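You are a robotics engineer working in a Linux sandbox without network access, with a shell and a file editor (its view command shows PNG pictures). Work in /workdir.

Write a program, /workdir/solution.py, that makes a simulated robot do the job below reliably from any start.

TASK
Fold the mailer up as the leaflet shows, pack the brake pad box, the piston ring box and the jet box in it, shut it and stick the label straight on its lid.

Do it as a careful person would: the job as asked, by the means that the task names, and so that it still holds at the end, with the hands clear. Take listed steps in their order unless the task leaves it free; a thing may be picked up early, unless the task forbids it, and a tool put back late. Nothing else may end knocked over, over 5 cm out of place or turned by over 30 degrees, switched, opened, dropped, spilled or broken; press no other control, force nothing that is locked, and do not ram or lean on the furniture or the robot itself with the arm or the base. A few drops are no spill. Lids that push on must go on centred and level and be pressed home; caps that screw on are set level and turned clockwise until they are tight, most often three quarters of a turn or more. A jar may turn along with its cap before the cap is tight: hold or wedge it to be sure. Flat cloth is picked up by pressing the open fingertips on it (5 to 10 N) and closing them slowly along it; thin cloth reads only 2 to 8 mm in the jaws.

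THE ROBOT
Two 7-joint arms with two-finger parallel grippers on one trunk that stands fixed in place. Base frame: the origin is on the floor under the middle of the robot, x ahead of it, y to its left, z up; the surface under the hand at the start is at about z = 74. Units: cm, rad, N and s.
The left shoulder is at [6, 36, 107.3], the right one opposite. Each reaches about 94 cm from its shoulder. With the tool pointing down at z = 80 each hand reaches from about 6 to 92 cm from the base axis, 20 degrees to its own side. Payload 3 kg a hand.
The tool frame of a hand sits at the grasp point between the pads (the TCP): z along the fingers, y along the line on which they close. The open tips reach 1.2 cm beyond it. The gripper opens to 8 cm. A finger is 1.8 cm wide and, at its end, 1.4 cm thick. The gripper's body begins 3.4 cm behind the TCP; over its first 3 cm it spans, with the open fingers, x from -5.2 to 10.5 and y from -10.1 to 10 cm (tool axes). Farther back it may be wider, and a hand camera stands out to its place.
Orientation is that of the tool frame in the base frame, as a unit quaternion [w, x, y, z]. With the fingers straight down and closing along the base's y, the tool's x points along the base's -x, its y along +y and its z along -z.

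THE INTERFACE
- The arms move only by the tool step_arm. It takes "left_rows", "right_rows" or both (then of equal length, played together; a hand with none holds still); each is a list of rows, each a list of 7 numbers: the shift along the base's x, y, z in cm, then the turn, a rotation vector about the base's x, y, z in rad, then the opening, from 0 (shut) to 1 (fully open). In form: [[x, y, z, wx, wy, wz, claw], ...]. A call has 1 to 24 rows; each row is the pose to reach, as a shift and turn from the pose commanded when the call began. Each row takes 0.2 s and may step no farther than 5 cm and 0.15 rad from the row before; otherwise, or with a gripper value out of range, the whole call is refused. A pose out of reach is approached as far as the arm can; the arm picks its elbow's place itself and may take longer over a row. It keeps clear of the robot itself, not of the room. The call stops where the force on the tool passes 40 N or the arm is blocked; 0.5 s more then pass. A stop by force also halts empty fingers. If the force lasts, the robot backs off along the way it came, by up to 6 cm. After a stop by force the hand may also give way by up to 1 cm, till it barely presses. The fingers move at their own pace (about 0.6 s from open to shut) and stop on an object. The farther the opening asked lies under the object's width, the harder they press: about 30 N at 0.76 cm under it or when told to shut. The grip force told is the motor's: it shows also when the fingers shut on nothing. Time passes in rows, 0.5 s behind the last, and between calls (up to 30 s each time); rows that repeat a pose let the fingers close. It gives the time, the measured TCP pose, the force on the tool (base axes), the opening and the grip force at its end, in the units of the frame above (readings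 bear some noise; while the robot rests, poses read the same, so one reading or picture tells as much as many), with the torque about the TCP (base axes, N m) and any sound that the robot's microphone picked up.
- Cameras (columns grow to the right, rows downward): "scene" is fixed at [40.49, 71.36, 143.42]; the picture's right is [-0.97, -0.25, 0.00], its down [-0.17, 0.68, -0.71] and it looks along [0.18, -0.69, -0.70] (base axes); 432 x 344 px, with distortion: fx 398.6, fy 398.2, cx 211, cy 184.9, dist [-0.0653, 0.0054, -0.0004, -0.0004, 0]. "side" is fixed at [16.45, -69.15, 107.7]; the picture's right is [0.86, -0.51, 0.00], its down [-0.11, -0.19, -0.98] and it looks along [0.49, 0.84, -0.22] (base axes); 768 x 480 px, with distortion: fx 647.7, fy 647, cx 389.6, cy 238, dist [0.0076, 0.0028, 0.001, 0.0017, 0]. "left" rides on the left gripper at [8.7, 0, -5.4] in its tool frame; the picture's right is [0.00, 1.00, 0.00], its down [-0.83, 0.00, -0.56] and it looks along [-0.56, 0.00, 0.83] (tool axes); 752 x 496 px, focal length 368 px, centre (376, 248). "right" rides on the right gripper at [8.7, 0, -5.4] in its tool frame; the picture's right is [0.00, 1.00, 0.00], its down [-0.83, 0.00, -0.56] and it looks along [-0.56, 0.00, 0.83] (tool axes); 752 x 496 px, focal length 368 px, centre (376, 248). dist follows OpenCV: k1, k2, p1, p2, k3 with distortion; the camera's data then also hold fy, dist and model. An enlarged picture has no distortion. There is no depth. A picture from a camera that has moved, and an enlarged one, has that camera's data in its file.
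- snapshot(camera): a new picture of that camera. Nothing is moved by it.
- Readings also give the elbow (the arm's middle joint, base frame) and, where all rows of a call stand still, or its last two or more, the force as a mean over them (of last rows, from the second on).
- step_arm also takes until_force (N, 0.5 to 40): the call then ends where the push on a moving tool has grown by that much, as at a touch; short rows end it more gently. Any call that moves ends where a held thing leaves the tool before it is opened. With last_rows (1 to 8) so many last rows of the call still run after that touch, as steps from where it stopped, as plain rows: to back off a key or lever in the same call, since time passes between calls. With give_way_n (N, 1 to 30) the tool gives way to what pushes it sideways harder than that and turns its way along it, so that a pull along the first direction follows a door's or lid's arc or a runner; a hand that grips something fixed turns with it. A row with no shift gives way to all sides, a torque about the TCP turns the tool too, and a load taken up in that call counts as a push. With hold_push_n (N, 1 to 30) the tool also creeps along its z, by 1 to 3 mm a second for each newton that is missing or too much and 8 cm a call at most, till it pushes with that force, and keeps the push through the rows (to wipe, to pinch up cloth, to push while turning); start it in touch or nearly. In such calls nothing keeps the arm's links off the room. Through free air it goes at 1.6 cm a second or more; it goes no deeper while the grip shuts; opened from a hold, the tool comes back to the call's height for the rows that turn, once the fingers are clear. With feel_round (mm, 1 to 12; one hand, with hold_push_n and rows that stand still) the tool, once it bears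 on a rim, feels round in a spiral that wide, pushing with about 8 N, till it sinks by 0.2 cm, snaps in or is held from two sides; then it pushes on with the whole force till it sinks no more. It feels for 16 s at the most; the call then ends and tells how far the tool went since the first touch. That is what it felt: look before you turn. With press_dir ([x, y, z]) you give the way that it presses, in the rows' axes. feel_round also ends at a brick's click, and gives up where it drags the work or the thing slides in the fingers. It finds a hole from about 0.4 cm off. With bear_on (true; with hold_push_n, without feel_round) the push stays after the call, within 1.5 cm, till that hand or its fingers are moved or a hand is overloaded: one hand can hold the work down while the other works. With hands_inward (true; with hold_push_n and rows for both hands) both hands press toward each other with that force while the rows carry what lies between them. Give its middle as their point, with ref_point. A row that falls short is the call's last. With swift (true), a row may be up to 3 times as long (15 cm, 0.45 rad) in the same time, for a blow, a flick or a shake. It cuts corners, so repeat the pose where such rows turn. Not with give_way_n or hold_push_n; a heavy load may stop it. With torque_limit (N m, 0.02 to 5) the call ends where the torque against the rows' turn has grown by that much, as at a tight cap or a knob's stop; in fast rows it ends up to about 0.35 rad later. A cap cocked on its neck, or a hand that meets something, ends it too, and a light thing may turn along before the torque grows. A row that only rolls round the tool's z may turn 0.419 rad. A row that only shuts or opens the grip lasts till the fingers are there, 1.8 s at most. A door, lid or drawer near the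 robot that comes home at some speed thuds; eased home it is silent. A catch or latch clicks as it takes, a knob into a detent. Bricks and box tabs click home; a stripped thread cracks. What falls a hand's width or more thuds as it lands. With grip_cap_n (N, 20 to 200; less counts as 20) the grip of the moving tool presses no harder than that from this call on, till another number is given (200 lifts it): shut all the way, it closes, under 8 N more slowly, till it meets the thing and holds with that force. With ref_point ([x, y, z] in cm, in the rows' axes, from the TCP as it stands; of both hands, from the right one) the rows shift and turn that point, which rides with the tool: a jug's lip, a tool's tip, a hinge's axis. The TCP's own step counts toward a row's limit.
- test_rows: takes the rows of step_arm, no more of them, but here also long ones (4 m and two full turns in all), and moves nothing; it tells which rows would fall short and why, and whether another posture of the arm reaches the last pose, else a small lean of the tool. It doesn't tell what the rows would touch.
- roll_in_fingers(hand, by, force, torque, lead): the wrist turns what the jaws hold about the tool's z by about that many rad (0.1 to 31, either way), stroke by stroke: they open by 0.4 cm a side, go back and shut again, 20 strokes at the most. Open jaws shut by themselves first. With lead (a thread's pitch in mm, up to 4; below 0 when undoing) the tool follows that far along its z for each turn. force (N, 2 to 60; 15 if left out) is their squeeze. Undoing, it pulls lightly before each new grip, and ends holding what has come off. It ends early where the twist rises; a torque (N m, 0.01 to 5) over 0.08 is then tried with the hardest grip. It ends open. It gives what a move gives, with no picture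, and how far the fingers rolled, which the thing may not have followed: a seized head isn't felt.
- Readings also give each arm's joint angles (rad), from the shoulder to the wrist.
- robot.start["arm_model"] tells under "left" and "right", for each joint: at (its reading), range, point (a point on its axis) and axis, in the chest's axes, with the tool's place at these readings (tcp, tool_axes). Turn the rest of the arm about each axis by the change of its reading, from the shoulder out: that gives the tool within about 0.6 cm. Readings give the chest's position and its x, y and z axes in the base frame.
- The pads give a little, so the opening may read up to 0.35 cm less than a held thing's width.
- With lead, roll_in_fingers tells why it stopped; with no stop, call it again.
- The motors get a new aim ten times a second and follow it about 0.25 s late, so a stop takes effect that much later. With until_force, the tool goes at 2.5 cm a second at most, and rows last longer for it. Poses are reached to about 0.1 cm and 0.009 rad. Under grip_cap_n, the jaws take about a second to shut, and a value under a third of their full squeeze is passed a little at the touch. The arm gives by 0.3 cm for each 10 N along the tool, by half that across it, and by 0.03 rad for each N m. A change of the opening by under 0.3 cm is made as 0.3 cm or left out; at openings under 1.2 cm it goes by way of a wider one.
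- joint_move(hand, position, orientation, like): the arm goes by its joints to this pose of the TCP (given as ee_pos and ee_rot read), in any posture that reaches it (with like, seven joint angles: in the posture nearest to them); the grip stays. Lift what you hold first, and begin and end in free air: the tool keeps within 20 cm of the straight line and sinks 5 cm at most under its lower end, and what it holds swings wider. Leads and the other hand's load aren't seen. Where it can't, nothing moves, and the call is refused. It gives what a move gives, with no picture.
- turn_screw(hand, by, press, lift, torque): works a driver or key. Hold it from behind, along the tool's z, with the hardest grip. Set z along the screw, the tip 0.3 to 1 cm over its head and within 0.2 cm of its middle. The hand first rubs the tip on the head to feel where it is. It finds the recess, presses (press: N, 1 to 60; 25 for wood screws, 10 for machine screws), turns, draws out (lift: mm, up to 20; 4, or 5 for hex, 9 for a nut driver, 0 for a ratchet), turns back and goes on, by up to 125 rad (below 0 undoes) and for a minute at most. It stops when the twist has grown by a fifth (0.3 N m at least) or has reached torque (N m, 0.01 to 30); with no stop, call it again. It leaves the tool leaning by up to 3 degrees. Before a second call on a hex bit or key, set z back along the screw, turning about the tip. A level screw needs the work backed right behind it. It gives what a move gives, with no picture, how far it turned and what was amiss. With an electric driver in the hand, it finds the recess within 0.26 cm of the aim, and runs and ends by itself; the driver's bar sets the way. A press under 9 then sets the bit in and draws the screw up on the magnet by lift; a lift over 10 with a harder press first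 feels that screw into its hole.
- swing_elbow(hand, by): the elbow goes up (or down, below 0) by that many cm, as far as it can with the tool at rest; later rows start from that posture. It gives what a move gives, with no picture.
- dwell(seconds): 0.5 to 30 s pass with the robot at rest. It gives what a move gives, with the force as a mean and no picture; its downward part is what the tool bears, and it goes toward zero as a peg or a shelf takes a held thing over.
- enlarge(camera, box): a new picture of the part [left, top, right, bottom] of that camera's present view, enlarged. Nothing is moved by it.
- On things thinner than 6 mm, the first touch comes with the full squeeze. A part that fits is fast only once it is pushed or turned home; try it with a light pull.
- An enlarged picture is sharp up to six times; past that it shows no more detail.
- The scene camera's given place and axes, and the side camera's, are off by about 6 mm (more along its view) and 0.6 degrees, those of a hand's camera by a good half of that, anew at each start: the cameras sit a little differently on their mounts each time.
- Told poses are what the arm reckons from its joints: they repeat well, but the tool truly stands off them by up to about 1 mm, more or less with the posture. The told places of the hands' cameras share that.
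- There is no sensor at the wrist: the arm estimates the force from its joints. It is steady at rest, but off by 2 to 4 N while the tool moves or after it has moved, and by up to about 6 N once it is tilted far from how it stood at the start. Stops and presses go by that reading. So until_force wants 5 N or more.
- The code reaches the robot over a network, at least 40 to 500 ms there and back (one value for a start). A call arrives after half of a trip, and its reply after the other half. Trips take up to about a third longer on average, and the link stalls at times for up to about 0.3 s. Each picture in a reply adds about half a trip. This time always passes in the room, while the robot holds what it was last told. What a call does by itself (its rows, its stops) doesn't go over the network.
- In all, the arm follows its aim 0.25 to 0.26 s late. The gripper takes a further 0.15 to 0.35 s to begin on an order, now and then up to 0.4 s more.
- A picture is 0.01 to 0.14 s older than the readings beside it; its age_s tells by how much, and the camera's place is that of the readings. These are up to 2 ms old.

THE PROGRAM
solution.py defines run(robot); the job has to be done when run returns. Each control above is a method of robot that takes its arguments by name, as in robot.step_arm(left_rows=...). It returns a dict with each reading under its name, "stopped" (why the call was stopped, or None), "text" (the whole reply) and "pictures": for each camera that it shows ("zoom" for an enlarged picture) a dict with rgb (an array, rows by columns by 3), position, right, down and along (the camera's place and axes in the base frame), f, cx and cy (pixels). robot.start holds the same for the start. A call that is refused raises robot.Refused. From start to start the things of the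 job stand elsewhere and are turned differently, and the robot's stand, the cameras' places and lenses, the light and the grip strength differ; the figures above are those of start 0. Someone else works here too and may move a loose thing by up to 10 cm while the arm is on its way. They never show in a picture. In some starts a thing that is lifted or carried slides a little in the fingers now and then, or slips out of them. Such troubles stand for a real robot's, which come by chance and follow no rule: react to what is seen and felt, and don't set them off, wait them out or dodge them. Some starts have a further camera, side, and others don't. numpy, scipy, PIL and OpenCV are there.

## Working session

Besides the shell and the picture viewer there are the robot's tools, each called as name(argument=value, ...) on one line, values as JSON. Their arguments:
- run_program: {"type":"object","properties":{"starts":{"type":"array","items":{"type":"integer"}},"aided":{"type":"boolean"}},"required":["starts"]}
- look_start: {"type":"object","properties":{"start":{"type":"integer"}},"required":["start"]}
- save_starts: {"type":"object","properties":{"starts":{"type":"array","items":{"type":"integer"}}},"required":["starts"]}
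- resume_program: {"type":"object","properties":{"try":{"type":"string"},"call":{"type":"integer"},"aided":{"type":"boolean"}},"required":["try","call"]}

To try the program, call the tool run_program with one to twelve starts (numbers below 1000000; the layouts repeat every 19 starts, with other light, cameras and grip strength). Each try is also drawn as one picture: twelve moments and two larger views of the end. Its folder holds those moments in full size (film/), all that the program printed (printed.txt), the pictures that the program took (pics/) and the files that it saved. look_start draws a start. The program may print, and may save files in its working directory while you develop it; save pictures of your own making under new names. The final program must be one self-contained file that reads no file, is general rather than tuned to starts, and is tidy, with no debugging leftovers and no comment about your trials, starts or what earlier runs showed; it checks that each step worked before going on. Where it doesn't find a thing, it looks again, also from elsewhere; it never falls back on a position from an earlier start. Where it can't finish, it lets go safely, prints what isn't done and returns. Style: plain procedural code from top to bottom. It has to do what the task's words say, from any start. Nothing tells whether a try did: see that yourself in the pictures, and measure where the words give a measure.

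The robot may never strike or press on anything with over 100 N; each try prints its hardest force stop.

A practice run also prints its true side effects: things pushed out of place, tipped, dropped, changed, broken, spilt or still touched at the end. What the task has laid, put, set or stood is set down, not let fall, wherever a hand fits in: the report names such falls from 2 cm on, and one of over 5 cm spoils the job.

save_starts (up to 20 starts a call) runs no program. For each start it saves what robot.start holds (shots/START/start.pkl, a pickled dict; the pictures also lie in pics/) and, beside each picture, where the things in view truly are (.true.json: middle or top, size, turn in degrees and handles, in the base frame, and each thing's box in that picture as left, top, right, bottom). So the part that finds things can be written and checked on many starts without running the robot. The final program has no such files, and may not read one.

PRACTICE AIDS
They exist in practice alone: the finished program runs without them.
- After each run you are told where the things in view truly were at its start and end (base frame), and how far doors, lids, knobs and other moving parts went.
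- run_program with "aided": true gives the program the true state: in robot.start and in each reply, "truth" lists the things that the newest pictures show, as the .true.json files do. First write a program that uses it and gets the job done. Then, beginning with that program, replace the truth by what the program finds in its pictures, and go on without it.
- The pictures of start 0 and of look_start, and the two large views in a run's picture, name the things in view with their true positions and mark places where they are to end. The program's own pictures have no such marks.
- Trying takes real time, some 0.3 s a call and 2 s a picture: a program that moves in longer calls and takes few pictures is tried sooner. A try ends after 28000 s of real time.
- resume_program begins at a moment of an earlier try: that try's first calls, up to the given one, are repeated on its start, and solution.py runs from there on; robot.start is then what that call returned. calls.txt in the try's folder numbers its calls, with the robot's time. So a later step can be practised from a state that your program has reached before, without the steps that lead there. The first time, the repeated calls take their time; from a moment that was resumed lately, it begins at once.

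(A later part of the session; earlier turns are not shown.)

run_program(starts=[181,182,183,184,185,186,187,188,189,190])

```text
start 181: the program ran to its end; ended at 1178 s after 441 calls; force stops 0; side effects: none; picture: runs/128_start181/film.png
truly, at the start (base frame, cm): mailer middle [43.2, -5.6, 74.1], turned -82.0 degrees; brake pad box middle [59.4, 22.4, 74.9], turned 0.0 degrees; mailer inside top [43.6, -5.5, 74.3], turned -82.0 degrees; piston ring box middle [75.8, 19.4, 74.8], turned -114.0 degrees; jet box middle [67.3, 15.3, 74.8], turned -96.0 degrees; label middle [58.5, -30.2, 81.5], turned -100.0 degrees; label feeder middle [62.5, -30.9, 77.7], turned -100.0 degrees; mailer right back ear middle [54.3, -16.4, 74.1], turned to 0.0 degrees (shut 90.0, open 0.0); mailer right lid wing middle [63.8, -14.2, 74.1], turned to 0.0 degrees (shut 90.0, open 0.0); mailer right outer wall middle [45.0, -18.8, 74.1], turned to 0.0 degrees (shut 90.0, open 0.0); mailer right wall top middle [45.5, -22.7, 74.1], turned to 0.0 degrees (shut 90.0, open 0.0); mailer right inner wall middle [46.1, -26.5, 74.1], turned to 0.0 degrees (shut 90.0, open 0.0); mailer back wall middle [52.8, -4.2, 74.1], turned to -0.0 degrees (shut 90.0, open 0.0); mailer lid middle [62.3, -2.9, 74.1], turned to -0.0 degrees (shut 90.0, open 0.0); mailer right front ear middle [35.4, -19.0, 74.1], turned to -0.0 degrees (shut 90.0, open 0.0); mailer tuck flap middle [71.4, -1.7, 74.1], turned to -0.0 degrees (shut 90.0, open 0.0)
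truly, at the end (base frame, cm): mailer middle [46.4, -0.1, 74.1], turned -92.0 degrees; brake pad box middle [46.6, 3.7, 75.2], turned 88.0 degrees; mailer inside top [46.8, -0.1, 74.3], turned -92.0 degrees; piston ring box middle [48.6, -3.7, 75.1], turned -93.0 degrees; jet box middle [43.7, -2.9, 75.1], turned -2.0 degrees; label middle [61.6, -30.7, 81.5], turned -102.0 degrees; label feeder middle [62.2, -30.8, 77.7], turned -101.0 degrees; mailer right wall top middle [46.1, -9.6, 81.3], turned to 88.3 degrees (shut 90.0, open 0.0); mailer right back ear middle [49.5, -9.7, 77.5], turned to 90.0 degrees (shut 90.0, open 0.0); mailer right outer wall middle [46.1, -9.9, 77.7], turned to 89.6 degrees (shut 90.0, open 0.0); mailer right lid wing middle [46.3, -8.2, 78.4], turned to 103.1 degrees (shut 90.0, open 0.0); mailer right inner wall middle [46.1, -9.2, 77.8], turned to 91.1 degrees (shut 90.0, open 0.0); washed float bowl middle [53.0, -50.5, 75.8], turned -90.0 degrees; green bowl gasket middle [64.5, -50.5, 75.6], turned -90.0 degrees; gasket rest middle [64.5, -50.5, 74.7], turned -90.0 degrees; mailer right front ear middle [42.7, -9.5, 77.6], turned to 90.0 degrees (shut 90.0, open 0.0)
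truly, parts that move: mailer right back ear turns from 90 (shut) to 0 (open) degrees: 0 at the start, 0 to 172 on the way, 90 at the end; mailer right lid wing turns from 90 (shut) to 0 (open) degrees: 0 at the start, -5.2 to 172 on the way, 103.1 at the end; mailer right outer wall turns from 90 (shut) to 0 (open) degrees: 0 at the start, -1.2 to 90.7 on the way, 89.6 at the end; mailer right wall top turns from 90 (shut) to 0 (open) degrees: 0 at the start, -0.3 to 99.3 on the way, 88.3 at the end; mailer right inner wall turns from 90 (shut) to 0 (open) degrees: 0 at the start, 0 to 110.2 on the way, 91.1 at the end; mailer back wall turns from 90 (shut) to 0 (open) degrees: -0 at the start, -0 to 133.3 on the way, 90.7 at the end; mailer lid turns from 90 (shut) to 0 (open) degrees: -0 at the start, -7.7 to 91.5 on the way, 91.5 at the end; mailer right front ear turns from 90 (shut) to 0 (open) degrees: -0 at the start, -47.3 to 172 on the way, 90 at the end
Stopped because the label did not come off its feeder. Not done: sticking the label on.

start 182: the program ran to its end; ended at 1126 s after 511 calls; force stops 0; side effects: none; picture: runs/128_start182/film.png
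truly, at the start (base frame, cm): mailer middle [41.0, 7.0, 74.1], turned -99.0 degrees; brake pad box middle [53.4, 37.1, 74.9], turned 31.0 degrees; mailer inside top [41.4, 7.0, 74.3], turned -99.0 degrees; piston ring box middle [64.4, 39.6, 74.8], turned 86.0 degrees; jet box middle [67.1, 29.5, 74.8], turned 60.0 degrees; label middle [53.5, -20.8, 81.5], turned -75.0 degrees; mailer right lid wing middle [58.2, -7.2, 74.1], turned to 0.0 degrees (shut 90.0, open 0.0); mailer lid middle [60.0, 4.0, 74.1], turned to -0.0 degrees (shut 90.0, open 0.0); mailer tuck flap middle [69.1, 2.5, 74.1], turned to -0.0 degrees (shut 90.0, open 0.0); label feeder middle [57.5, -19.7, 77.7], turned -75.0 degrees; mailer left inner wall middle [44.3, 27.9, 74.1], turned to 0.0 degrees (shut 90.0, open 0.0); mailer right back ear middle [48.5, -6.6, 74.1], turned to 0.0 degrees (shut 90.0, open 0.0); mailer back wall middle [50.6, 5.5, 74.1], turned to -0.0 degrees (shut 90.0, open 0.0); mailer left wall top middle [43.7, 24.1, 74.1], turned to 0.0 degrees (shut 90.0, open 0.0); mailer leaflet middle [82.6, 12.0, 88.5], turned -90.0 degrees; mailer left outer wall middle [43.1, 20.3, 74.1], turned to 0.0 degrees (shut 90.0, open 0.0)
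truly, at the end (base frame, cm): mailer middle [46.1, 9.0, 74.1], turned -92.0 degrees; brake pad box middle [46.3, 13.1, 75.2], turned 85.0 degrees; mailer inside top [46.5, 8.9, 74.3], turned -92.0 degrees; piston ring box middle [48.4, 5.2, 75.1], turned 86.0 degrees; jet box middle [43.3, 6.3, 75.1], turned 178.0 degrees; label middle [46.0, 6.9, 81.2], turned -93.0 degrees; mailer right wall top middle [45.7, -0.5, 81.3], turned to 88.4 degrees (shut 90.0, open 0.0); mailer left wall top middle [46.5, 18.5, 81.3], turned to 88.6 degrees (shut 90.0, open 0.0); label feeder middle [57.5, -19.7, 77.7], turned -75.0 degrees; mailer right outer wall middle [45.7, -0.9, 77.7], turned to 89.6 degrees (shut 90.0, open 0.0); mailer left outer wall middle [46.5, 18.8, 77.7], turned to 89.6 degrees (shut 90.0, open 0.0); mailer right front ear middle [42.3, -0.4, 77.6], turned to 89.9 degrees (shut 90.0, open 0.0); mailer left lid wing middle [46.6, 17.3, 78.4], turned to 97.8 degrees (shut 90.0, open 0.0); mailer right lid wing middle [45.9, 0.9, 78.4], turned to 103.1 degrees (shut 90.0, open 0.0); mailer right inner wall middle [45.7, -0.2, 77.8], turned to 91.0 degrees (shut 90.0, open 0.0); mailer left front ear middle [43.1, 18.6, 77.6], turned to 90.0 degrees (shut 90.0, open 0.0)
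truly, parts that move: mailer right lid wing turns from 90 (shut) to 0 (open) degrees: 0 at the start, -1.7 to 172 on the way, 103.1 at the end; mailer lid turns from 90 (shut) to 0 (open) degrees: -0 at the start, -6.2 to 91.5 on the way, 91.5 at the end; mailer tuck flap turns from 90 (shut) to 0 (open) degrees: -0 at the start, -0.6 to 114.4 on the way, 88.1 at the end; mailer left inner wall turns from 90 (shut) to 0 (open) degrees: 0 at the start, 0 to 105.6 on the way, 90.8 at the end; mailer right back ear turns from 90 (shut) to 0 (open) degrees: 0 at the start, 0 to 172 on the way, 89.8 at the end; mailer back wall turns from 90 (shut) to 0 (open) degrees: -0 at the start, -0 to 133.2 on the way, 90.7 at the end; mailer left wall top turns from 90 (shut) to 0 (open) degrees: 0 at the start, -0.3 to 99.2 on the way, 88.6 at the end; mailer left outer wall turns from 90 (shut) to 0 (open) degrees: 0 at the start, -0.2 to 90.7 on the way, 89.6 at the end
The mailer is folded, packed, shut and labelled.

start 183: the program ran to its end; ended at 1063 s after 476 calls; force stops 0; side effects: none; picture: runs/128_start183/film.png
truly, at the start (base frame, cm): mailer middle [48.9, -6.2, 74.1], turned -84.0 degrees; brake pad box middle [52.3, 29.1, 74.9], turned 95.0 degrees; mailer inside top [49.3, -6.2, 74.3], turned -84.0 degrees; piston ring box middle [69.8, 26.4, 74.8], turned 37.0 degrees; jet box middle [60.2, 16.7, 74.8], turned -85.0 degrees; label middle [60.5, -25.9, 81.5], turned -115.0 degrees; label feeder middle [64.2, -27.6, 77.7], turned -115.0 degrees; mailer right back ear middle [59.7, -17.4, 74.1], turned to 0.0 degrees (shut 90.0, open 0.0); mailer right inner wall middle [51.2, -27.2, 74.1], turned to 0.0 degrees (shut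 90.0, open 0.0); mailer right wall top middle [50.8, -23.4, 74.1], turned to 0.0 degrees (shut 90.0, open 0.0); mailer right outer wall middle [50.3, -19.6, 74.1], turned to 0.0 degrees (shut 90.0, open 0.0); mailer right lid wing middle [69.3, -15.5, 74.1], turned to 0.0 degrees (shut 90.0, open 0.0); mailer right front ear middle [40.7, -19.5, 74.1], turned to -0.0 degrees (shut 90.0, open 0.0); mailer back wall middle [58.5, -5.2, 74.1], turned to -0.0 degrees (shut 90.0, open 0.0); green bowl gasket middle [64.5, -45.5, 75.6], turned -90.0 degrees; washed float bowl middle [53.0, -45.5, 75.8], turned -90.0 degrees
truly, at the end (base frame, cm): mailer middle [46.6, 4.2, 74.1], turned -92.0 degrees; brake pad box middle [46.8, 7.9, 75.2], turned 86.0 degrees; mailer inside top [47.0, 4.1, 74.3], turned -92.0 degrees; piston ring box middle [48.8, 0.3, 75.1], turned 86.0 degrees; jet box middle [43.9, 1.2, 75.1], turned -3.0 degrees; label middle [46.6, 2.1, 81.2], turned -93.0 degrees; mailer left wall top middle [47.0, 13.7, 81.3], turned to 88.5 degrees (shut 90.0, open 0.0); mailer right wall top middle [46.2, -5.3, 81.3], turned to 88.4 degrees (shut 90.0, open 0.0); mailer left outer wall middle [47.0, 14.0, 77.7], turned to 89.6 degrees (shut 90.0, open 0.0); mailer right outer wall middle [46.2, -5.7, 77.7], turned to 89.6 degrees (shut 90.0, open 0.0); mailer left lid wing middle [47.1, 12.6, 78.4], turned to 96.2 degrees (shut 90.0, open 0.0); mailer left front ear middle [43.6, 13.8, 77.6], turned to 89.9 degrees (shut 90.0, open 0.0); mailer left inner wall middle [47.0, 13.3, 77.8], turned to 90.9 degrees (shut 90.0, open 0.0); mailer right front ear middle [42.8, -5.2, 77.6], turned to 89.9 degrees (shut 90.0, open 0.0); mailer right lid wing middle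 [46.4, -3.9, 78.4], turned to 103.1 degrees (shut 90.0, open 0.0); mailer right inner wall middle [46.2, -5.0, 77.8], turned to 91.0 degrees (shut 90.0, open 0.0)
truly, parts that move: mailer right back ear turns from 90 (shut) to 0 (open) degrees: 0 at the start, 0 to 172 on the way, 89.7 at the end; mailer right inner wall turns from 90 (shut) to 0 (open) degrees: 0 at the start, 0 to 111.1 on the way, 91 at the end; mailer right wall top turns from 90 (shut) to 0 (open) degrees: 0 at the start, -0.3 to 98.9 on the way, 88.4 at the end; mailer right outer wall turns from 90 (shut) to 0 (open) degrees: 0 at the start, -1 to 90.6 on the way, 89.6 at the end; mailer right lid wing turns from 90 (shut) to 0 (open) degrees: 0 at the start, -5.8 to 172 on the way, 103.1 at the end; mailer right front ear turns from 90 (shut) to 0 (open) degrees: -0 at the start, -45.3 to 172 on the way, 89.9 at the end; mailer back wall turns from 90 (shut) to 0 (open) degrees: -0 at the start, -0 to 132.7 on the way, 90.7 at the end; mailer left inner wall turns from 90 (shut) to 0 (open) degrees: -0 at the start, -0 to 110.6 on the way, 90.9 at the end
The mailer is folded, packed, shut and labelled.

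start 184: the program ran to its end; ended at 1262 s after 491 calls; force stops 0; side effects: none; picture: runs/128_start184/film.png
truly, at the start (base frame, cm): mailer middle [44.4, -2.0, 74.1], turned -108.0 degrees; brake pad box middle [61.9, 22.3, 74.9], turned -104.0 degrees; mailer inside top [44.8, -2.1, 74.3], turned -108.0 degrees; piston ring box middle [74.5, 12.6, 74.8], turned 131.0 degrees; jet box middle [65.7, 13.8, 74.8], turned -81.0 degrees; label middle [58.7, -30.8, 81.5], turned -75.0 degrees; label feeder middle [62.6, -29.8, 77.7], turned -75.0 degrees; mailer left inner wall middle [51.0, 18.1, 74.1], turned to 0.0 degrees (shut 90.0, open 0.0); mailer left wall top middle [49.8, 14.4, 74.1], turned to 0.0 degrees (shut 90.0, open 0.0); mailer left outer wall middle [48.6, 10.7, 74.1], turned to 0.0 degrees (shut 90.0, open 0.0); mailer left back ear middle [57.3, 6.7, 74.1], turned to 0.0 degrees (shut 90.0, open 0.0); mailer right lid wing middle [59.2, -18.8, 74.1], turned to 0.0 degrees (shut 90.0, open 0.0); mailer left front ear middle [39.2, 12.6, 74.1], turned to -0.0 degrees (shut 90.0, open 0.0); mailer right back ear middle [49.7, -16.6, 74.1], turned to 0.0 degrees (shut 90.0, open 0.0); mailer left lid wing middle [66.3, 2.8, 74.1], turned to 0.0 degrees (shut 90.0, open 0.0); green bowl gasket middle [64.5, -50.5, 75.6], turned -90.0 degrees
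truly, at the end (base frame, cm): mailer middle [46.6, -0.8, 74.1], turned -92.0 degrees; brake pad box middle [46.7, 2.9, 75.2], turned -94.0 degrees; mailer inside top [47.0, -0.8, 74.3], turned -92.0 degrees; piston ring box middle [48.7, -4.3, 75.1], turned 87.0 degrees; jet box middle [43.8, -3.6, 75.1], turned -2.0 degrees; label middle [46.7, -2.8, 81.2], turned -92.0 degrees; mailer left wall top middle [46.9, 8.7, 81.3], turned to 89.2 degrees (shut 90.0, open 0.0); mailer right wall top middle [46.2, -10.3, 81.3], turned to 88.5 degrees (shut 90.0, open 0.0); mailer left outer wall middle [47.0, 9.1, 77.7], turned to 89.6 degrees (shut 90.0, open 0.0); mailer right outer wall middle [46.2, -10.6, 77.7], turned to 89.6 degrees (shut 90.0, open 0.0); mailer left lid wing middle [47.0, 7.6, 78.4], turned to 97.8 degrees (shut 90.0, open 0.0); mailer left front ear middle [43.5, 8.8, 77.6], turned to 90.0 degrees (shut 90.0, open 0.0); mailer left inner wall middle [46.9, 8.4, 77.8], turned to 90.2 degrees (shut 90.0, open 0.0); mailer right front ear middle [42.8, -10.1, 77.6], turned to 90.0 degrees (shut 90.0, open 0.0); mailer right lid wing middle [46.4, -8.9, 78.4], turned to 103.1 degrees (shut 90.0, open 0.0); mailer right inner wall middle [46.2, -9.9, 77.8], turned to 91.0 degrees (shut 90.0, open 0.0)
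truly, parts that move: mailer left inner wall turns from 90 (shut) to 0 (open) degrees: 0 at the start, 0 to 109.7 on the way, 90.2 at the end; mailer left wall top turns from 90 (shut) to 0 (open) degrees: 0 at the start, -0.3 to 98.7 on the way, 89.2 at the end; mailer left outer wall turns from 90 (shut) to 0 (open) degrees: 0 at the start, -0.4 to 90.7 on the way, 89.6 at the end; mailer left back ear turns from 90 (shut) to 0 (open) degrees: 0 at the start, 0 to 172 on the way, 90 at the end; mailer right lid wing turns from 90 (shut) to 0 (open) degrees: 0 at the start, -5.1 to 172 on the way, 103.1 at the end; mailer left front ear turns from 90 (shut) to 0 (open) degrees: -0 at the start, -48 to 172 on the way, 90 at the end; mailer right back ear turns from 90 (shut) to 0 (open) degrees: 0 at the start, 0 to 172 on the way, 89.9 at the end; mailer left lid wing turns from 90 (shut) to 0 (open) degrees: 0 at the start, -7 to 164.6 on the way, 97.8 at the end
The mailer is folded, packed, shut and labelled.

start 185: the program ran to its end; ended at 1147 s after 474 calls; force stops 1, the hardest at 40 N; side effects: none; picture: runs/128_start185/film.png
truly, at the start (base frame, cm): mailer middle [50.0, -6.6, 74.1], turned -83.0 degrees; brake pad box middle [64.8, 22.0, 74.9], turned -59.0 degrees; mailer inside top [50.4, -6.5, 74.3], turned -83.0 degrees; piston ring box middle [79.0, 12.2, 74.8], turned 110.0 degrees; jet box middle [77.7, 23.9, 74.8], turned -19.0 degrees; label middle [74.1, -32.9, 81.5], turned -108.0 degrees; mailer left inner wall middle [47.4, 14.4, 74.1], turned to 0.0 degrees (shut 90.0, open 0.0); mailer left wall top middle [47.9, 10.6, 74.1], turned to 0.0 degrees (shut 90.0, open 0.0); mailer left outer wall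 middle [48.4, 6.7, 74.1], turned to 0.0 degrees (shut 90.0, open 0.0); mailer left back ear middle [58.0, 6.8, 74.1], turned to 0.0 degrees (shut 90.0, open 0.0); mailer left front ear middle [39.0, 4.4, 74.1], turned to -0.0 degrees (shut 90.0, open 0.0); mailer left lid wing middle [67.7, 7.1, 74.1], turned to 0.0 degrees (shut 90.0, open 0.0); mailer right outer wall middle [51.7, -19.9, 74.1], turned to 0.0 degrees (shut 90.0, open 0.0); mailer right wall top middle [52.2, -23.7, 74.1], turned to 0.0 degrees (shut 90.0, open 0.0); mailer right front ear middle [42.0, -19.9, 74.1], turned to -0.0 degrees (shut 90.0, open 0.0); mailer right inner wall middle [52.6, -27.5, 74.1], turned to 0.0 degrees (shut 90.0, open 0.0)
truly, at the end (base frame, cm): mailer middle [46.6, -2.3, 74.1], turned -91.0 degrees; brake pad box middle [46.3, 1.7, 75.2], turned -94.0 degrees; mailer inside top [47.0, -2.3, 74.3], turned -91.0 degrees; piston ring box middle [48.9, -6.2, 75.1], turned 85.0 degrees; jet box middle [43.6, -5.0, 75.1], turned -3.0 degrees; label middle [46.1, -4.2, 81.2], turned -92.0 degrees; mailer right wall top middle [46.4, -11.8, 81.3], turned to 88.8 degrees (shut 90.0, open 0.0); mailer left wall top middle [46.9, 7.2, 81.3], turned to 88.4 degrees (shut 90.0, open 0.0); mailer right outer wall middle [46.4, -12.1, 77.7], turned to 89.6 degrees (shut 90.0, open 0.0); mailer left outer wall middle [46.9, 7.6, 77.7], turned to 89.6 degrees (shut 90.0, open 0.0); mailer right front ear middle [43.0, -11.7, 77.6], turned to 90.0 degrees (shut 90.0, open 0.0); mailer right lid wing middle [46.6, -10.4, 78.4], turned to 103.1 degrees (shut 90.0, open 0.0); mailer right inner wall middle [46.4, -11.4, 77.8], turned to 90.6 degrees (shut 90.0, open 0.0); mailer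 left lid wing middle [47.0, 6.1, 78.4], turned to 96.6 degrees (shut 90.0, open 0.0); mailer left front ear middle [43.5, 7.3, 77.6], turned to 90.0 degrees (shut 90.0, open 0.0); mailer left inner wall middle [46.9, 6.8, 77.8], turned to 91.1 degrees (shut 90.0, open 0.0)
truly, parts that move: mailer left inner wall turns from 90 (shut) to 0 (open) degrees: 0 at the start, 0 to 105.8 on the way, 91.1 at the end; mailer left wall top turns from 90 (shut) to 0 (open) degrees: 0 at the start, -0.3 to 99.1 on the way, 88.4 at the end; mailer left outer wall turns from 90 (shut) to 0 (open) degrees: 0 at the start, -0.2 to 90.7 on the way, 89.6 at the end; mailer left back ear turns from 90 (shut) to 0 (open) degrees: 0 at the start, 0 to 172 on the way, 90 at the end; mailer left front ear turns from 90 (shut) to 0 (open) degrees: -0 at the start, -42.7 to 172 on the way, 90 at the end; mailer left lid wing turns from 90 (shut) to 0 (open) degrees: 0 at the start, -6.7 to 162.5 on the way, 96.6 at the end; mailer right outer wall turns from 90 (shut) to 0 (open) degrees: 0 at the start, -0.3 to 90.7 on the way, 89.6 at the end; mailer right wall top turns from 90 (shut) to 0 (open) degrees: 0 at the start, -0.3 to 98.4 on the way, 88.8 at the end
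The mailer is folded, packed, shut and labelled.

start 186: the program ran to its end; ended at 1092 s after 497 calls; force stops 0; side effects: none; picture: runs/128_start186/film.png
truly, at the start (base frame, cm): mailer middle [43.2, 6.8, 74.1], turned -109.0 degrees; brake pad box middle [60.4, 23.3, 74.9], turned -96.0 degrees; mailer inside top [43.6, 6.7, 74.3], turned -109.0 degrees; piston ring box middle [70.8, 23.2, 74.8], turned -87.0 degrees; jet box middle [82.4, 29.2, 74.8], turned 73.0 degrees; label middle [60.0, -25.7, 81.5], turned -76.0 degrees; label feeder middle [63.9, -24.7, 77.7], turned -76.0 degrees; mailer left inner wall middle [50.0, 26.8, 74.1], turned to 0.0 degrees (shut 90.0, open 0.0); mailer left wall top middle [48.7, 23.2, 74.1], turned to 0.0 degrees (shut 90.0, open 0.0); mailer right lid wing middle [57.8, -10.2, 74.1], turned to 0.0 degrees (shut 90.0, open 0.0); mailer left outer wall middle [47.5, 19.5, 74.1], turned to 0.0 degrees (shut 90.0, open 0.0); mailer left back ear middle [56.2, 15.3, 74.1], turned to 0.0 degrees (shut 90.0, open 0.0); mailer tuck flap middle [70.1, -2.3, 74.1], turned to -0.0 degrees (shut 90.0, open 0.0); mailer leaflet middle [87.6, 2.0, 88.5], turned -90.0 degrees; mailer lid middle [61.4, 0.6, 74.1], turned to -0.0 degrees (shut 90.0, open 0.0); mailer right back ear middle [48.3, -7.9, 74.1], turned to 0.0 degrees (shut 90.0, open 0.0)
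truly, at the end (base frame, cm): mailer middle [46.6, 4.4, 74.1], turned -91.0 degrees; brake pad box middle [46.9, 8.5, 75.2], turned -93.0 degrees; mailer inside top [47.0, 4.4, 74.3], turned -91.0 degrees; piston ring box middle [49.0, 0.5, 75.1], turned -4.0 degrees; jet box middle [44.1, 1.6, 75.1], turned -2.0 degrees; label middle [46.7, 2.3, 81.2], turned -92.0 degrees; mailer right wall top middle [46.4, -5.1, 81.3], turned to 88.9 degrees (shut 90.0, open 0.0); mailer left wall top middle [46.9, 13.9, 81.3], turned to 89.3 degrees (shut 90.0, open 0.0); mailer right outer wall middle [46.4, -5.4, 77.7], turned to 89.6 degrees (shut 90.0, open 0.0); mailer left outer wall middle [46.9, 14.3, 77.7], turned to 89.6 degrees (shut 90.0, open 0.0); mailer right front ear middle [43.0, -5.0, 77.6], turned to 89.9 degrees (shut 90.0, open 0.0); mailer left lid wing middle [47.0, 12.7, 78.4], turned to 98.2 degrees (shut 90.0, open 0.0); mailer left front ear middle [43.4, 14.0, 77.6], turned to 90.0 degrees (shut 90.0, open 0.0); mailer right lid wing middle [46.6, -3.7, 78.4], turned to 103.1 degrees (shut 90.0, open 0.0); mailer right inner wall middle [46.4, -4.7, 77.8], turned to 90.5 degrees (shut 90.0, open 0.0); mailer left inner wall middle [46.8, 13.6, 77.8], turned to 90.1 degrees (shut 90.0, open 0.0)
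truly, parts that move: mailer left inner wall turns from 90 (shut) to 0 (open) degrees: 0 at the start, 0 to 107.7 on the way, 90.1 at the end; mailer left wall top turns from 90 (shut) to 0 (open) degrees: 0 at the start, -0.3 to 99.1 on the way, 89.3 at the end; mailer right lid wing turns from 90 (shut) to 0 (open) degrees: 0 at the start, -5.3 to 172 on the way, 103.1 at the end; mailer left outer wall turns from 90 (shut) to 0 (open) degrees: 0 at the start, -0.8 to 90.7 on the way, 89.6 at the end; mailer left back ear turns from 90 (shut) to 0 (open) degrees: 0 at the start, 0 to 172 on the way, 90 at the end; mailer tuck flap turns from 90 (shut) to 0 (open) degrees: -0 at the start, -0.4 to 114.4 on the way, 88.1 at the end; mailer lid turns from 90 (shut) to 0 (open) degrees: -0 at the start, -7.3 to 91.5 on the way, 91.5 at the end; mailer right back ear turns from 90 (shut) to 0 (open) degrees: 0 at the start, 0 to 172 on the way, 89.7 at the end
The mailer is folded, packed, shut and labelled.

start 187: the program ran to its end; ended at 1191 s after 488 calls; force stops 0; side effects: none; picture: runs/128_start187/film.png
truly, at the start (base frame, cm): mailer middle [40.5, -6.9, 74.1], turned -99.0 degrees; brake pad box middle [57.3, 16.9, 74.9], turned 71.0 degrees; mailer inside top [40.9, -7.0, 74.3], turned -99.0 degrees; piston ring box middle [68.6, 14.4, 74.8], turned 147.0 degrees; jet box middle [60.0, 8.4, 74.8], turned -85.0 degrees; label middle [56.4, -37.9, 81.5], turned -70.0 degrees; mailer right back ear middle [48.1, -20.5, 74.1], turned to 0.0 degrees (shut 90.0, open 0.0); mailer right lid wing middle [57.8, -21.1, 74.1], turned to 0.0 degrees (shut 90.0, open 0.0); label feeder middle [60.2, -36.5, 77.7], turned -70.0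 degrees; mailer right wall top middle [37.9, -24.0, 74.1], turned to 0.0 degrees (shut 90.0, open 0.0); mailer right outer wall middle [38.5, -20.2, 74.1], turned to 0.0 degrees (shut 90.0, open 0.0); mailer right inner wall middle [37.3, -27.8, 74.1], turned to 0.0 degrees (shut 90.0, open 0.0); mailer back wall middle [50.1, -8.4, 74.1], turned to -0.0 degrees (shut 90.0, open 0.0); mailer lid middle [59.5, -9.9, 74.1], turned to -0.0 degrees (shut 90.0, open 0.0); mailer right front ear middle [29.2, -17.6, 74.1], turned to -0.0 degrees (shut 90.0, open 0.0); mailer left lid wing middle [61.3, 1.4, 74.1], turned to 0.0 degrees (shut 90.0, open 0.0)
truly, at the end (base frame, cm): mailer middle [46.5, -2.2, 74.1], turned -92.0 degrees; brake pad box middle [46.8, 1.7, 75.2], turned 87.0 degrees; mailer inside top [46.9, -2.2, 74.3], turned -92.0 degrees; piston ring box middle [48.9, -5.8, 75.1], turned 177.0 degrees; jet box middle [44.0, -4.9, 75.1], turned -2.0 degrees; label middle [45.8, -4.0, 81.2], turned -92.0 degrees; mailer right wall top middle [46.2, -11.7, 81.3], turned to 88.9 degrees (shut 90.0, open 0.0); mailer left wall top middle [46.8, 7.3, 81.3], turned to 89.4 degrees (shut 90.0, open 0.0); mailer right outer wall middle [46.2, -12.0, 77.7], turned to 89.6 degrees (shut 90.0, open 0.0); mailer left outer wall middle [46.8, 7.7, 77.7], turned to 89.6 degrees (shut 90.0, open 0.0); mailer left lid wing middle [46.9, 6.3, 78.4], turned to 94.3 degrees (shut 90.0, open 0.0); mailer right front ear middle [42.8, -11.6, 77.6], turned to 89.9 degrees (shut 90.0, open 0.0); mailer right lid wing middle [46.4, -10.3, 78.4], turned to 103.1 degrees (shut 90.0, open 0.0); mailer right inner wall middle [46.2, -11.3, 77.8], turned to 90.6 degrees (shut 90.0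, open 0.0); mailer left front ear middle [43.4, 7.4, 77.6], turned to 90.0 degrees (shut 90.0, open 0.0); mailer left inner wall middle [46.8, 6.9, 77.8], turned to 90.0 degrees (shut 90.0, open 0.0)
truly, parts that move: mailer right back ear turns from 90 (shut) to 0 (open) degrees: 0 at the start, 0 to 172 on the way, 89.8 at the end; mailer right lid wing turns from 90 (shut) to 0 (open) degrees: 0 at the start, -5.2 to 172 on the way, 103.1 at the end; mailer right wall top turns from 90 (shut) to 0 (open) degrees: 0 at the start, -0.3 to 98.4 on the way, 88.9 at the end; mailer right outer wall turns from 90 (shut) to 0 (open) degrees: 0 at the start, -1.7 to 90.6 on the way, 89.6 at the end; mailer right inner wall turns from 90 (shut) to 0 (open) degrees: 0 at the start, 0 to 108.1 on the way, 90.6 at the end; mailer back wall turns from 90 (shut) to 0 (open) degrees: -0 at the start, -0 to 133.3 on the way, 90.7 at the end; mailer lid turns from 90 (shut) to 0 (open) degrees: -0 at the start, -6.8 to 91.5 on the way, 91.5 at the end; mailer right front ear turns from 90 (shut) to 0 (open) degrees: -0 at the start, -43.5 to 172 on the way, 89.9 at the end
The mailer is folded, packed, shut and labelled.

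start 188: the program ran to its end; ended at 1255 s after 482 calls; force stops 0; side effects: none; picture: runs/128_start188/film.png
truly, at the start (base frame, cm): mailer middle [41.1, -2.2, 74.1], turned -86.0 degrees; brake pad box middle [52.9, 29.2, 74.9], turned -86.0 degrees; mailer inside top [41.5, -2.2, 74.3], turned -86.0 degrees; piston ring box middle [67.9, 18.8, 74.8], turned -25.0 degrees; jet box middle [53.3, 22.0, 74.8], turned -87.0 degrees; label middle [58.8, -26.2, 81.5], turned -108.0 degrees; mailer left inner wall middle [39.8, 18.8, 74.1], turned to 0.0 degrees (shut 90.0, open 0.0); mailer left wall top middle [40.1, 15.0, 74.1], turned to 0.0 degrees (shut 90.0, open 0.0); mailer left back ear middle [49.9, 10.6, 74.1], turned to 0.0 degrees (shut 90.0, open 0.0); mailer right back ear middle [51.4, -13.9, 74.1], turned to 0.0 degrees (shut 90.0, open 0.0); mailer left outer wall middle [40.3, 11.1, 74.1], turned to 0.0 degrees (shut 90.0, open 0.0); mailer left lid wing middle [59.7, 10.3, 74.1], turned to 0.0 degrees (shut 90.0, open 0.0); mailer back wall middle [50.8, -1.7, 74.1], turned to -0.0 degrees (shut 90.0, open 0.0); mailer right lid wing middle [61.1, -12.4, 74.1], turned to 0.0 degrees (shut 90.0, open 0.0); mailer right outer wall middle [41.9, -15.6, 74.1], turned to 0.0 degrees (shut 90.0, open 0.0); mailer right wall top middle [42.2, -19.5, 74.1], turned to 0.0 degrees (shut 90.0, open 0.0)
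truly, at the end (base frame, cm): mailer middle [46.3, 3.8, 74.1], turned -93.0 degrees; brake pad box middle [46.3, 7.9, 75.2], turned -95.0 degrees; mailer inside top [46.7, 3.8, 74.3], turned -93.0 degrees; piston ring box middle [48.5, -0.5, 75.1], turned -8.0 degrees; jet box middle [43.4, 1.1, 75.1], turned -4.0 degrees; label middle [46.2, 1.8, 81.2], turned -93.0 degrees; mailer left wall top middle [46.7, 13.3, 81.3], turned to 88.0 degrees (shut 90.0, open 0.0); mailer right wall top middle [45.8, -5.7, 81.3], turned to 88.8 degrees (shut 90.0, open 0.0); mailer left outer wall middle [46.7, 13.7, 77.7], turned to 89.6 degrees (shut 90.0, open 0.0); mailer left lid wing middle [46.8, 12.1, 78.4], turned to 98.4 degrees (shut 90.0, open 0.0); mailer left front ear middle [43.3, 13.5, 77.6], turned to 90.0 degrees (shut 90.0, open 0.0); mailer right outer wall middle [45.8, -6.0, 77.7], turned to 89.6 degrees (shut 90.0, open 0.0); mailer left inner wall middle [46.7, 13.0, 77.8], turned to 91.5 degrees (shut 90.0, open 0.0); mailer right front ear middle [42.4, -5.5, 77.6], turned to 89.6 degrees (shut 90.0, open 0.0); mailer right lid wing middle [46.0, -4.3, 78.4], turned to 103.1 degrees (shut 90.0, open 0.0); mailer right inner wall middle [45.9, -5.3, 77.8], turned to 90.6 degrees (shut 90.0, open 0.0)
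truly, parts that move: mailer left inner wall turns from 90 (shut) to 0 (open) degrees: 0 at the start, 0 to 107.7 on the way, 91.5 at the end; mailer left wall top turns from 90 (shut) to 0 (open) degrees: 0 at the start, -0.3 to 99.2 on the way, 88 at the end; mailer left back ear turns from 90 (shut) to 0 (open) degrees: 0 at the start, 0 to 172 on the way, 90 at the end; mailer right back ear turns from 90 (shut) to 0 (open) degrees: 0 at the start, 0 to 172 on the way, 89.6 at the end; mailer left outer wall turns from 90 (shut) to 0 (open) degrees: 0 at the start, -0.3 to 90.7 on the way, 89.6 at the end; mailer left lid wing turns from 90 (shut) to 0 (open) degrees: 0 at the start, -6.2 to 164.8 on the way, 98.4 at the end; mailer back wall turns from 90 (shut) to 0 (open) degrees: -0 at the start, -0 to 133.8 on the way, 90.7 at the end; mailer right lid wing turns from 90 (shut) to 0 (open) degrees: 0 at the start, -4.9 to 172 on the way, 103.1 at the end
The mailer is folded, packed, shut and labelled.

start 189: the program ran to its end; ended at 1102 s after 487 calls; force stops 0; side effects: none; picture: runs/128_start189/film.png
truly, at the start (base frame, cm): mailer middle [36.3, -1.9, 74.1], turned -100.0 degrees; brake pad box middle [52.8, 22.4, 74.9], turned -3.0 degrees; mailer inside top [36.7, -1.9, 74.3], turned -100.0 degrees; piston ring box middle [65.9, 21.7, 74.8], turned -139.0 degrees; jet box middle [59.7, 13.0, 74.8], turned -101.0 degrees; label middle [51.9, -28.8, 81.5], turned -112.0 degrees; label feeder middle [55.6, -30.3, 77.7], turned -112.0 degrees; mailer right lid wing middle [53.3, -16.4, 74.1], turned to 0.0 degrees (shut 90.0, open 0.0); mailer right back ear middle [43.6, -15.6, 74.1], turned to 0.0 degrees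 (shut 90.0, open 0.0); mailer left inner wall middle [39.9, 18.9, 74.1], turned to 0.0 degrees (shut 90.0, open 0.0); mailer lid middle [55.2, -5.2, 74.1], turned to -0.0 degrees (shut 90.0, open 0.0); mailer tuck flap middle [64.3, -6.8, 74.1], turned to -0.0 degrees (shut 90.0, open 0.0); mailer left wall top middle [39.3, 15.1, 74.1], turned to 0.0 degrees (shut 90.0, open 0.0); mailer left back ear middle [47.8, 8.5, 74.1], turned to 0.0 degrees (shut 90.0, open 0.0); mailer left outer wall middle [38.6, 11.3, 74.1], turned to 0.0 degrees (shut 90.0, open 0.0); mailer leaflet middle [82.6, -3.0, 88.5], turned -90.0 degrees
truly, at the end (base frame, cm): mailer middle [46.4, 0.9, 74.1], turned -92.0 degrees; brake pad box middle [46.7, 4.8, 75.2], turned 84.0 degrees; mailer inside top [46.8, 0.9, 74.3], turned -92.0 degrees; piston ring box middle [48.7, -2.7, 75.1], turned -96.0 degrees; jet box middle [43.8, -1.5, 75.1], turned -4.0 degrees; label middle [46.6, -1.0, 81.2], turned -93.0 degrees; mailer right wall top middle [46.0, -8.6, 81.3], turned to 88.3 degrees (shut 90.0, open 0.0); mailer left wall top middle [46.8, 10.4, 81.3], turned to 89.0 degrees (shut 90.0, open 0.0); label feeder middle [55.6, -30.3, 77.7], turned -112.0 degrees; mailer right outer wall middle [46.0, -9.0, 77.7], turned to 89.6 degrees (shut 90.0, open 0.0); mailer left outer wall middle [46.8, 10.7, 77.7], turned to 89.6 degrees (shut 90.0, open 0.0); mailer right front ear middle [42.6, -8.5, 77.6], turned to 90.0 degrees (shut 90.0, open 0.0); mailer right lid wing middle [46.2, -7.2, 78.4], turned to 103.1 degrees (shut 90.0, open 0.0); mailer right inner wall middle [46.0, -8.3, 77.8], turned to 91.2 degrees (shut 90.0, open 0.0); mailer left lid wing middle [46.9, 9.2, 78.4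], turned to 97.6 degrees (shut 90.0, open 0.0); mailer left front ear middle [43.4, 10.5, 77.6], turned to 90.0 degrees (shut 90.0, open 0.0)
truly, parts that move: mailer right lid wing turns from 90 (shut) to 0 (open) degrees: 0 at the start, -4.9 to 172 on the way, 103.1 at the end; mailer right back ear turns from 90 (shut) to 0 (open) degrees: 0 at the start, 0 to 172 on the way, 89.7 at the end; mailer left inner wall turns from 90 (shut) to 0 (open) degrees: 0 at the start, 0 to 109.7 on the way, 90.5 at the end; mailer lid turns from 90 (shut) to 0 (open) degrees: -0 at the start, -7.1 to 91.5 on the way, 91.5 at the end; mailer tuck flap turns from 90 (shut) to 0 (open) degrees: -0 at the start, -0.9 to 114.3 on the way, 88.1 at the end; mailer left wall top turns from 90 (shut) to 0 (open) degrees: 0 at the start, -0.3 to 99 on the way, 89 at the end; mailer left back ear turns from 90 (shut) to 0 (open) degrees: 0 at the start, 0 to 172 on the way, 90 at the end; mailer left outer wall turns from 90 (shut) to 0 (open) degrees: 0 at the start, -0.6 to 90.6 on the way, 89.6 at the end
The mailer is folded, packed, shut and labelled.

start 190: the program ran to its end; ended at 1119 s after 476 calls; force stops 0; side effects: none; picture: runs/128_start190/film.png
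truly, at the start (base frame, cm): mailer middle [49.4, 1.0, 74.1], turned -87.0 degrees; brake pad box middle [58.8, 34.4, 74.9], turned -2.0 degrees; mailer inside top [49.8, 1.0, 74.3], turned -87.0 degrees; piston ring box middle [67.0, 32.9, 74.8], turned -112.0 degrees; jet box middle [69.6, 21.7, 74.8], turned -85.0 degrees; label middle [71.1, -24.0, 81.5], turned -107.0 degrees; label feeder middle [75.0, -25.2, 77.7], turned -107.0 degrees; mailer right lid wing middle [69.3, -9.3, 74.1], turned to 0.0 degrees (shut 90.0, open 0.0); mailer right back ear middle [59.6, -10.7, 74.1], turned to 0.0 degrees (shut 90.0, open 0.0); mailer right wall top middle [50.3, -16.3, 74.1], turned to 0.0 degrees (shut 90.0, open 0.0); mailer right inner wall middle [50.6, -20.1, 74.1], turned to 0.0 degrees (shut 90.0, open 0.0); mailer right outer wall middle [50.1, -12.4, 74.1], turned to 0.0 degrees (shut 90.0, open 0.0); mailer lid middle [68.6, 2.0, 74.1], turned to -0.0 degrees (shut 90.0, open 0.0); mailer back wall middle [59.1, 1.5, 74.1], turned to -0.0 degrees (shut 90.0, open 0.0); mailer left inner wall middle [48.2, 22.0, 74.1], turned to 0.0 degrees (shut 90.0, open 0.0); mailer tuck flap middle [77.8, 2.5, 74.1], turned to -0.0 degrees (shut 90.0, open 0.0)
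truly, at the end (base frame, cm): mailer middle [46.3, 5.6, 74.1], turned -92.0 degrees; brake pad box middle [46.5, 9.6, 75.2], turned 84.0 degrees; mailer inside top [46.7, 5.6, 74.3], turned -92.0 degrees; piston ring box middle [48.7, 2.1, 75.1], turned -94.0 degrees; jet box middle [43.6, 3.1, 75.1], turned -3.0 degrees; label middle [46.4, 3.8, 81.2], turned -92.0 degrees; mailer right wall top middle [46.0, -3.9, 81.3], turned to 89.0 degrees (shut 90.0, open 0.0); mailer left wall top middle [46.7, 15.1, 81.3], turned to 88.5 degrees (shut 90.0, open 0.0); mailer right outer wall middle [46.0, -4.2, 77.7], turned to 89.6 degrees (shut 90.0, open 0.0); mailer left outer wall middle [46.7, 15.5, 77.7], turned to 89.6 degrees (shut 90.0, open 0.0); mailer right front ear middle [42.6, -3.7, 77.6], turned to 90.0 degrees (shut 90.0, open 0.0); mailer right lid wing middle [46.2, -2.5, 78.4], turned to 103.1 degrees (shut 90.0, open 0.0); mailer right inner wall middle [46.0, -3.5, 77.8], turned to 90.4 degrees (shut 90.0, open 0.0); mailer left lid wing middle [46.8, 14.0, 78.4], turned to 97.7 degrees (shut 90.0, open 0.0); mailer left front ear middle [43.3, 15.2, 77.6], turned to 90.0 degrees (shut 90.0, open 0.0); mailer left inner wall middle [46.7, 14.8, 77.8], turned to 91.0 degrees (shut 90.0, open 0.0)
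truly, parts that move: mailer right lid wing turns from 90 (shut) to 0 (open) degrees: 0 at the start, -4.9 to 172 on the way, 103.1 at the end; mailer right back ear turns from 90 (shut) to 0 (open) degrees: 0 at the start, 0 to 172 on the way, 90 at the end; mailer right wall top turns from 90 (shut) to 0 (open) degrees: 0 at the start, -0.3 to 99 on the way, 89 at the end; mailer right inner wall turns from 90 (shut) to 0 (open) degrees: 0 at the start, 0 to 105.9 on the way, 90.4 at the end; mailer right outer wall turns from 90 (shut) to 0 (open) degrees: 0 at the start, -0.8 to 90.6 on the way, 89.6 at the end; mailer lid turns from 90 (shut) to 0 (open) degrees: -0 at the start, -6.3 to 91.5 on the way, 91.5 at the end; mailer back wall turns from 90 (shut) to 0 (open) degrees: -0 at the start, -0 to 133.2 on the way, 90.7 at the end; mailer left inner wall turns from 90 (shut) to 0 (open) degrees: 0 at the start, 0 to 107.1 on the way, 91 at the end
The mailer is folded, packed, shut and labelled.
```

```bash
cd /workdir && cat src/g_label.py; sed -n 1,52p src/d_fold.py; tail -42 runs/128_start181/calls.txt | tr '\n' ';'; ls runs/128_start181/pics | tail -20
```

```text
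# ---------------------------------------------------------------- the label

PINCH, LABEL_BEND = 1.5, 2.83


def label_grip(tip, width, pitch):
    """The right hand pointing along the label and down by pitch, with its lower pad's end at this point."""
    return tool(tip, (cos(pitch), 0, -sin(pitch)), -Y) @ shift(0, -width / 2, -TIP)


def holds_label():
    return opening(RIGHT) > 0.01


def peel_label():
    """Get a finger under the label's free end, bend that end up, pinch it, and peel the label off."""
    def at(x, z, width):
        return job["label"] @ label_grip(vec(x - LABEL[0] / 2, 0, z), width, 70), width

    def bent(angle, width):
        return at(LABEL_BEND * (1 - cos(angle)) + PINCH * cos(70), LABEL_BEND * sin(angle) - PINCH * sin(70), width)

    above, under = [at(-1, 8, 8), at(-1, 1, 8)], [at(-1, -2.0, 8), at(0.45, -2.0, 8)]
    if not (move({RIGHT: above}, step=2.5) and move({RIGHT: under}, step=0.6)):
        leave(RIGHT, (-1, 0, 8))
        return False
    go({RIGHT: [bent(angle, 8) for angle in range(0, 61, 10)]}, step=0.25)
    note("label bent", at=apply(inverse(job["box"]), job["label"][:3, 3]), r=9)
    go({RIGHT: [bent(60, width) for width in np.arange(7.5, -0.1, -0.5)] + [bent(60, 0)] * 2})
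    note("label pinched", at=apply(inverse(job["box"]), job["label"][:3, 3]), r=9)
    go({RIGHT: at(3.2, 4.8, 0)}, step=0.3)
    go({RIGHT: at(4.0, 12.0, 0)}, step=1.0)
    note("label lifted", at=apply(inverse(job["box"]), job["label"][:3, 3]) + (0, 0, 5), r=12)
    return holds_label()


def take_label():
    for _ in range(3):
        locate_label()
        if peel_label():
            return
    raise Failed("the label did not come off its feeder")


def label_place():
    return in_box(shift(0.1, -2, 7.15))


def on_label(x):
    """The left hand with the far edges of its fingertips on the label, leaning away from the right hand."""
    return label_place() @ tool((x - 0.7, 0, 0.2), (-sin(15), 0, -cos(15)), X + 0.2 * Y) @ shift(0, 0, -TIP)


def over_lid(x, z, width=0, pitch=30):
    """The right hand with the label, this far from its place on the lid."""
    return label_place() @ label_grip(vec(x + PINCH - LABEL[0] / 2, 0, z), width, pitch), width


def lay_label():
    """Lay the label's far end on the lid, pin it there and draw the sticky finger out from under its near end."""
    go({RIGHT: [over_lid(1.2, 12, pitch=70), over_lid(1.2, 9), over_lid(1.2, 6)]}, step=2.5)
    lab("label over")
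    if not holds_label():
        raise Failed("the label slipped out of the fingers")
    spot = on_label(2.2)
    above = [(in_box(tool((10, 14, 22), -Z, X + Y)), 1.5), shift(0, 0, 8) @ spot @ shift(3, 0, 0)]
    for farther in (0.3, 1.0, 1.5):
        go({RIGHT: [over_lid(1.2, 4.0), over_lid(farther + 0.4, 2.9), over_lid(farther, 1.6)]}, step=0.35)
        go({LEFT: above + [shift(0, 0, 2.5) @ spot]})
        press_down(LEFT, spot, 10)
        lab("label pinned")
        go({RIGHT: [over_lid(farther, 1.6, width) for width in (0.5, 1, 1.5, 2, 2, 2)]})
        go({RIGHT: over_lid(-1.5, 1.6, 2)}, step=0.15)
        go({RIGHT: over_lid(-4, 1.6, 2)}, step=0.4)
        lab("label left")
        leave(LEFT, (0, 0, 2))
        go({LEFT: above[::-1] + [park(LEFT)]})
        go({RIGHT: over_lid(-4, 4, 2)}, step=1.0)
        go({RIGHT: [over_lid(-4, 4, width) for width in (1.5, 1, 0.5, 0, 0, 0)]})
        if not holds_label():
            go({RIGHT: [over_lid(-4, 10, 2), over_lid(-2, 14, 2, 70)]})
            travel(RIGHT, *park(RIGHT))
            return
    raise Failed("the label stayed on the finger")


def press_label():
    """Press the label on all over, from its far end to its near end."""
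    for x in (2.9, 0, -2.9):
        for width in (0, 2.8):
            spot = label_place() @ tool((x, 0, TIP + 0.03 * x), -Z, -X)
            go({LEFT: [(shift(0, 0, 2.5 if x < 2 or width else 8) @ spot, width)] * 3})
            press_down(LEFT, spot, 10)
            wait(1)
            note("pressed", pic=False)
            leave(LEFT, (0, 0, 2.5))


def check_label():
    go({LEFT: (shift(0, 0, 8) @ aim[LEFT], 8)})
    view = look_into_mailer(LEFT)
    go({LEFT: park(LEFT)})
    frame, share = find_label(view, TABLE + 7.2, [(middle - 14, middle + 14) for middle in job["box"][:2, 3]])
    off = inverse(label_place()) @ frame
    note("label on lid", at=(0, -2, 8), r=12, xy=off[:2, 3], yaw=yaw_of(off), share=share)
    if share < 0.6 or np.linalg.norm(off[:2, 3]) > 1.5 or abs(yaw_of(off)) > 4:
        raise Failed("the label does not lie straight in its place")


# ---------------------------------------------------------------- finding the blank

TABLE, TABLE_DEPTH = 74.0, 63.0
job = {}


def survey():
    """Look over the table from three pairs of places, find the blank and calibrate the cameras on it."""
    for ahead, aside in ((0, 0), (-8, 0), (6, 8), (6, -8)):
        views = []
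        for place, fingers, camera in (((48, 21, 44), (sin(12), 0, -cos(12)), (-1, 0, 0)),
                                       ((44, 17, 32), -Z, Y), ((55, 19, 34), -Z, (1, 0.4, 0))):
            go({hand: (tool(vec(*place) * (1, hand, 1) + (ahead, aside, TABLE), vec(*fingers), vec(*camera) * (1, hand, 1)), 8)
                for hand in (LEFT, RIGHT)})
            views += [look(LEFT), look(RIGHT)]
        frame, _ = search_outline(views[2:], BLANK_OUTLINE, TABLE, ((0, 110), (-60, 60)), 0.4, range(-44, 45, 2))
        job["box"], share = calibrate(views, frame)
        job["edge"], contrast = find_table_edge(views, job["box"])
        note("survey", pic=False, share=share, contrast=contrast, edge=job["edge"][0, 3])
        go({hand: tool((44, 24 * hand, TABLE + 30), -Z, hand * Y) for hand in (LEFT, RIGHT)})
        if share > 0.55:
            return
    raise Failed("the blank was not found")


def locate_label():
    """Find the label on its feeder from high up, and make sure of it from close above."""
    level, edge = TABLE + FEEDER_TOP, job["edge"][0, 3]
    for x, y in ((20, -26), (20, -40), (8, -30), (30, -18)):
        go({RIGHT: (tool((edge + x, job["box"][1, 3] + y, TABLE + 40), -Z, -X), 8)})
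        frame, _ = find_label(look(RIGHT), level, ((edge + 8, edge + 48), (-62, job["box"][1, 3])))
        go({RIGHT: frame @ tool((-4, 0, 18), -Z, -X)})
        job["label"], share = find_label(look(RIGHT), level, [(middle - 14, middle + 14) for middle in frame[:2, 3]])
        note("label", pic=False, xy=job["label"][:2, 3], yaw=yaw_of(job["label"]), share=share)
        if share > 0.75:
            return
    raise Failed("the label was not found")


def within_reach(hand, place):
    """Whether a hand that points down at this place is far enough from its shoulder for the elbow to bend so far."""
    return np.linalg.norm(place[:2] - SHOULDER * (1, hand)) > 27


def feeder_in(frame):
    """Points that cover the label and its feeder from above, in this frame."""
    parts = (((-1.85, -6, 0), (9.95, 6, 0)), ((-4.25, -3, 0), (0, 3, 0)))
    return apply(inverse(frame), np.vstack([filled(job["label"], *part) for part in parts]))


400 1065.5 s step_arm;401 1069.4 s step_arm;402 1073.5 s dwell;403 1075.0 s step_arm;404 1076.6 s step_arm;405 1079.2 s step_arm;406 1082.7 s step_arm;407 1083.1 s snapshot;408 1085.4 s step_arm;409 1085.8 s snapshot;410 1090.2 s step_arm;411 1092.9 s step_arm;412 1096.9 s step_arm;413 1101.5 s step_arm;414 1105.3 s step_arm;415 1108.0 s step_arm;416 1111.5 s step_arm;417 1112.0 s snapshot;418 1115.1 s step_arm;419 1115.6 s snapshot;420 1120.2 s step_arm;421 1122.8 s step_arm;422 1126.7 s step_arm;423 1131.3 s step_arm;424 1135.1 s step_arm;425 1137.6 s step_arm;426 1140.8 s step_arm;427 1141.4 s snapshot;428 1143.9 s step_arm;429 1144.3 s snapshot;430 1148.8 s step_arm;431 1151.4 s step_arm;432 1155.4 s step_arm;433 1160.0 s step_arm;434 1163.8 s step_arm;435 1166.3 s step_arm;436 1167.7 s step_arm;437 1169.9 s step_arm;438 1171.9 s step_arm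;439 1173.7 s step_arm;440 1176.0 s step_arm;441 1178.2 s step_arm;367_left.json
367_left.png
376_right.json
376_right.png
381_right.json
381_right.png
385_left.json
385_left.png
459_right.json
459_right.png
461_right.json
461_right.png
470_right.json
470_right.png
472_right.json
472_right.png
480_right.json
480_right.png
482_right.json
482_right.png
```

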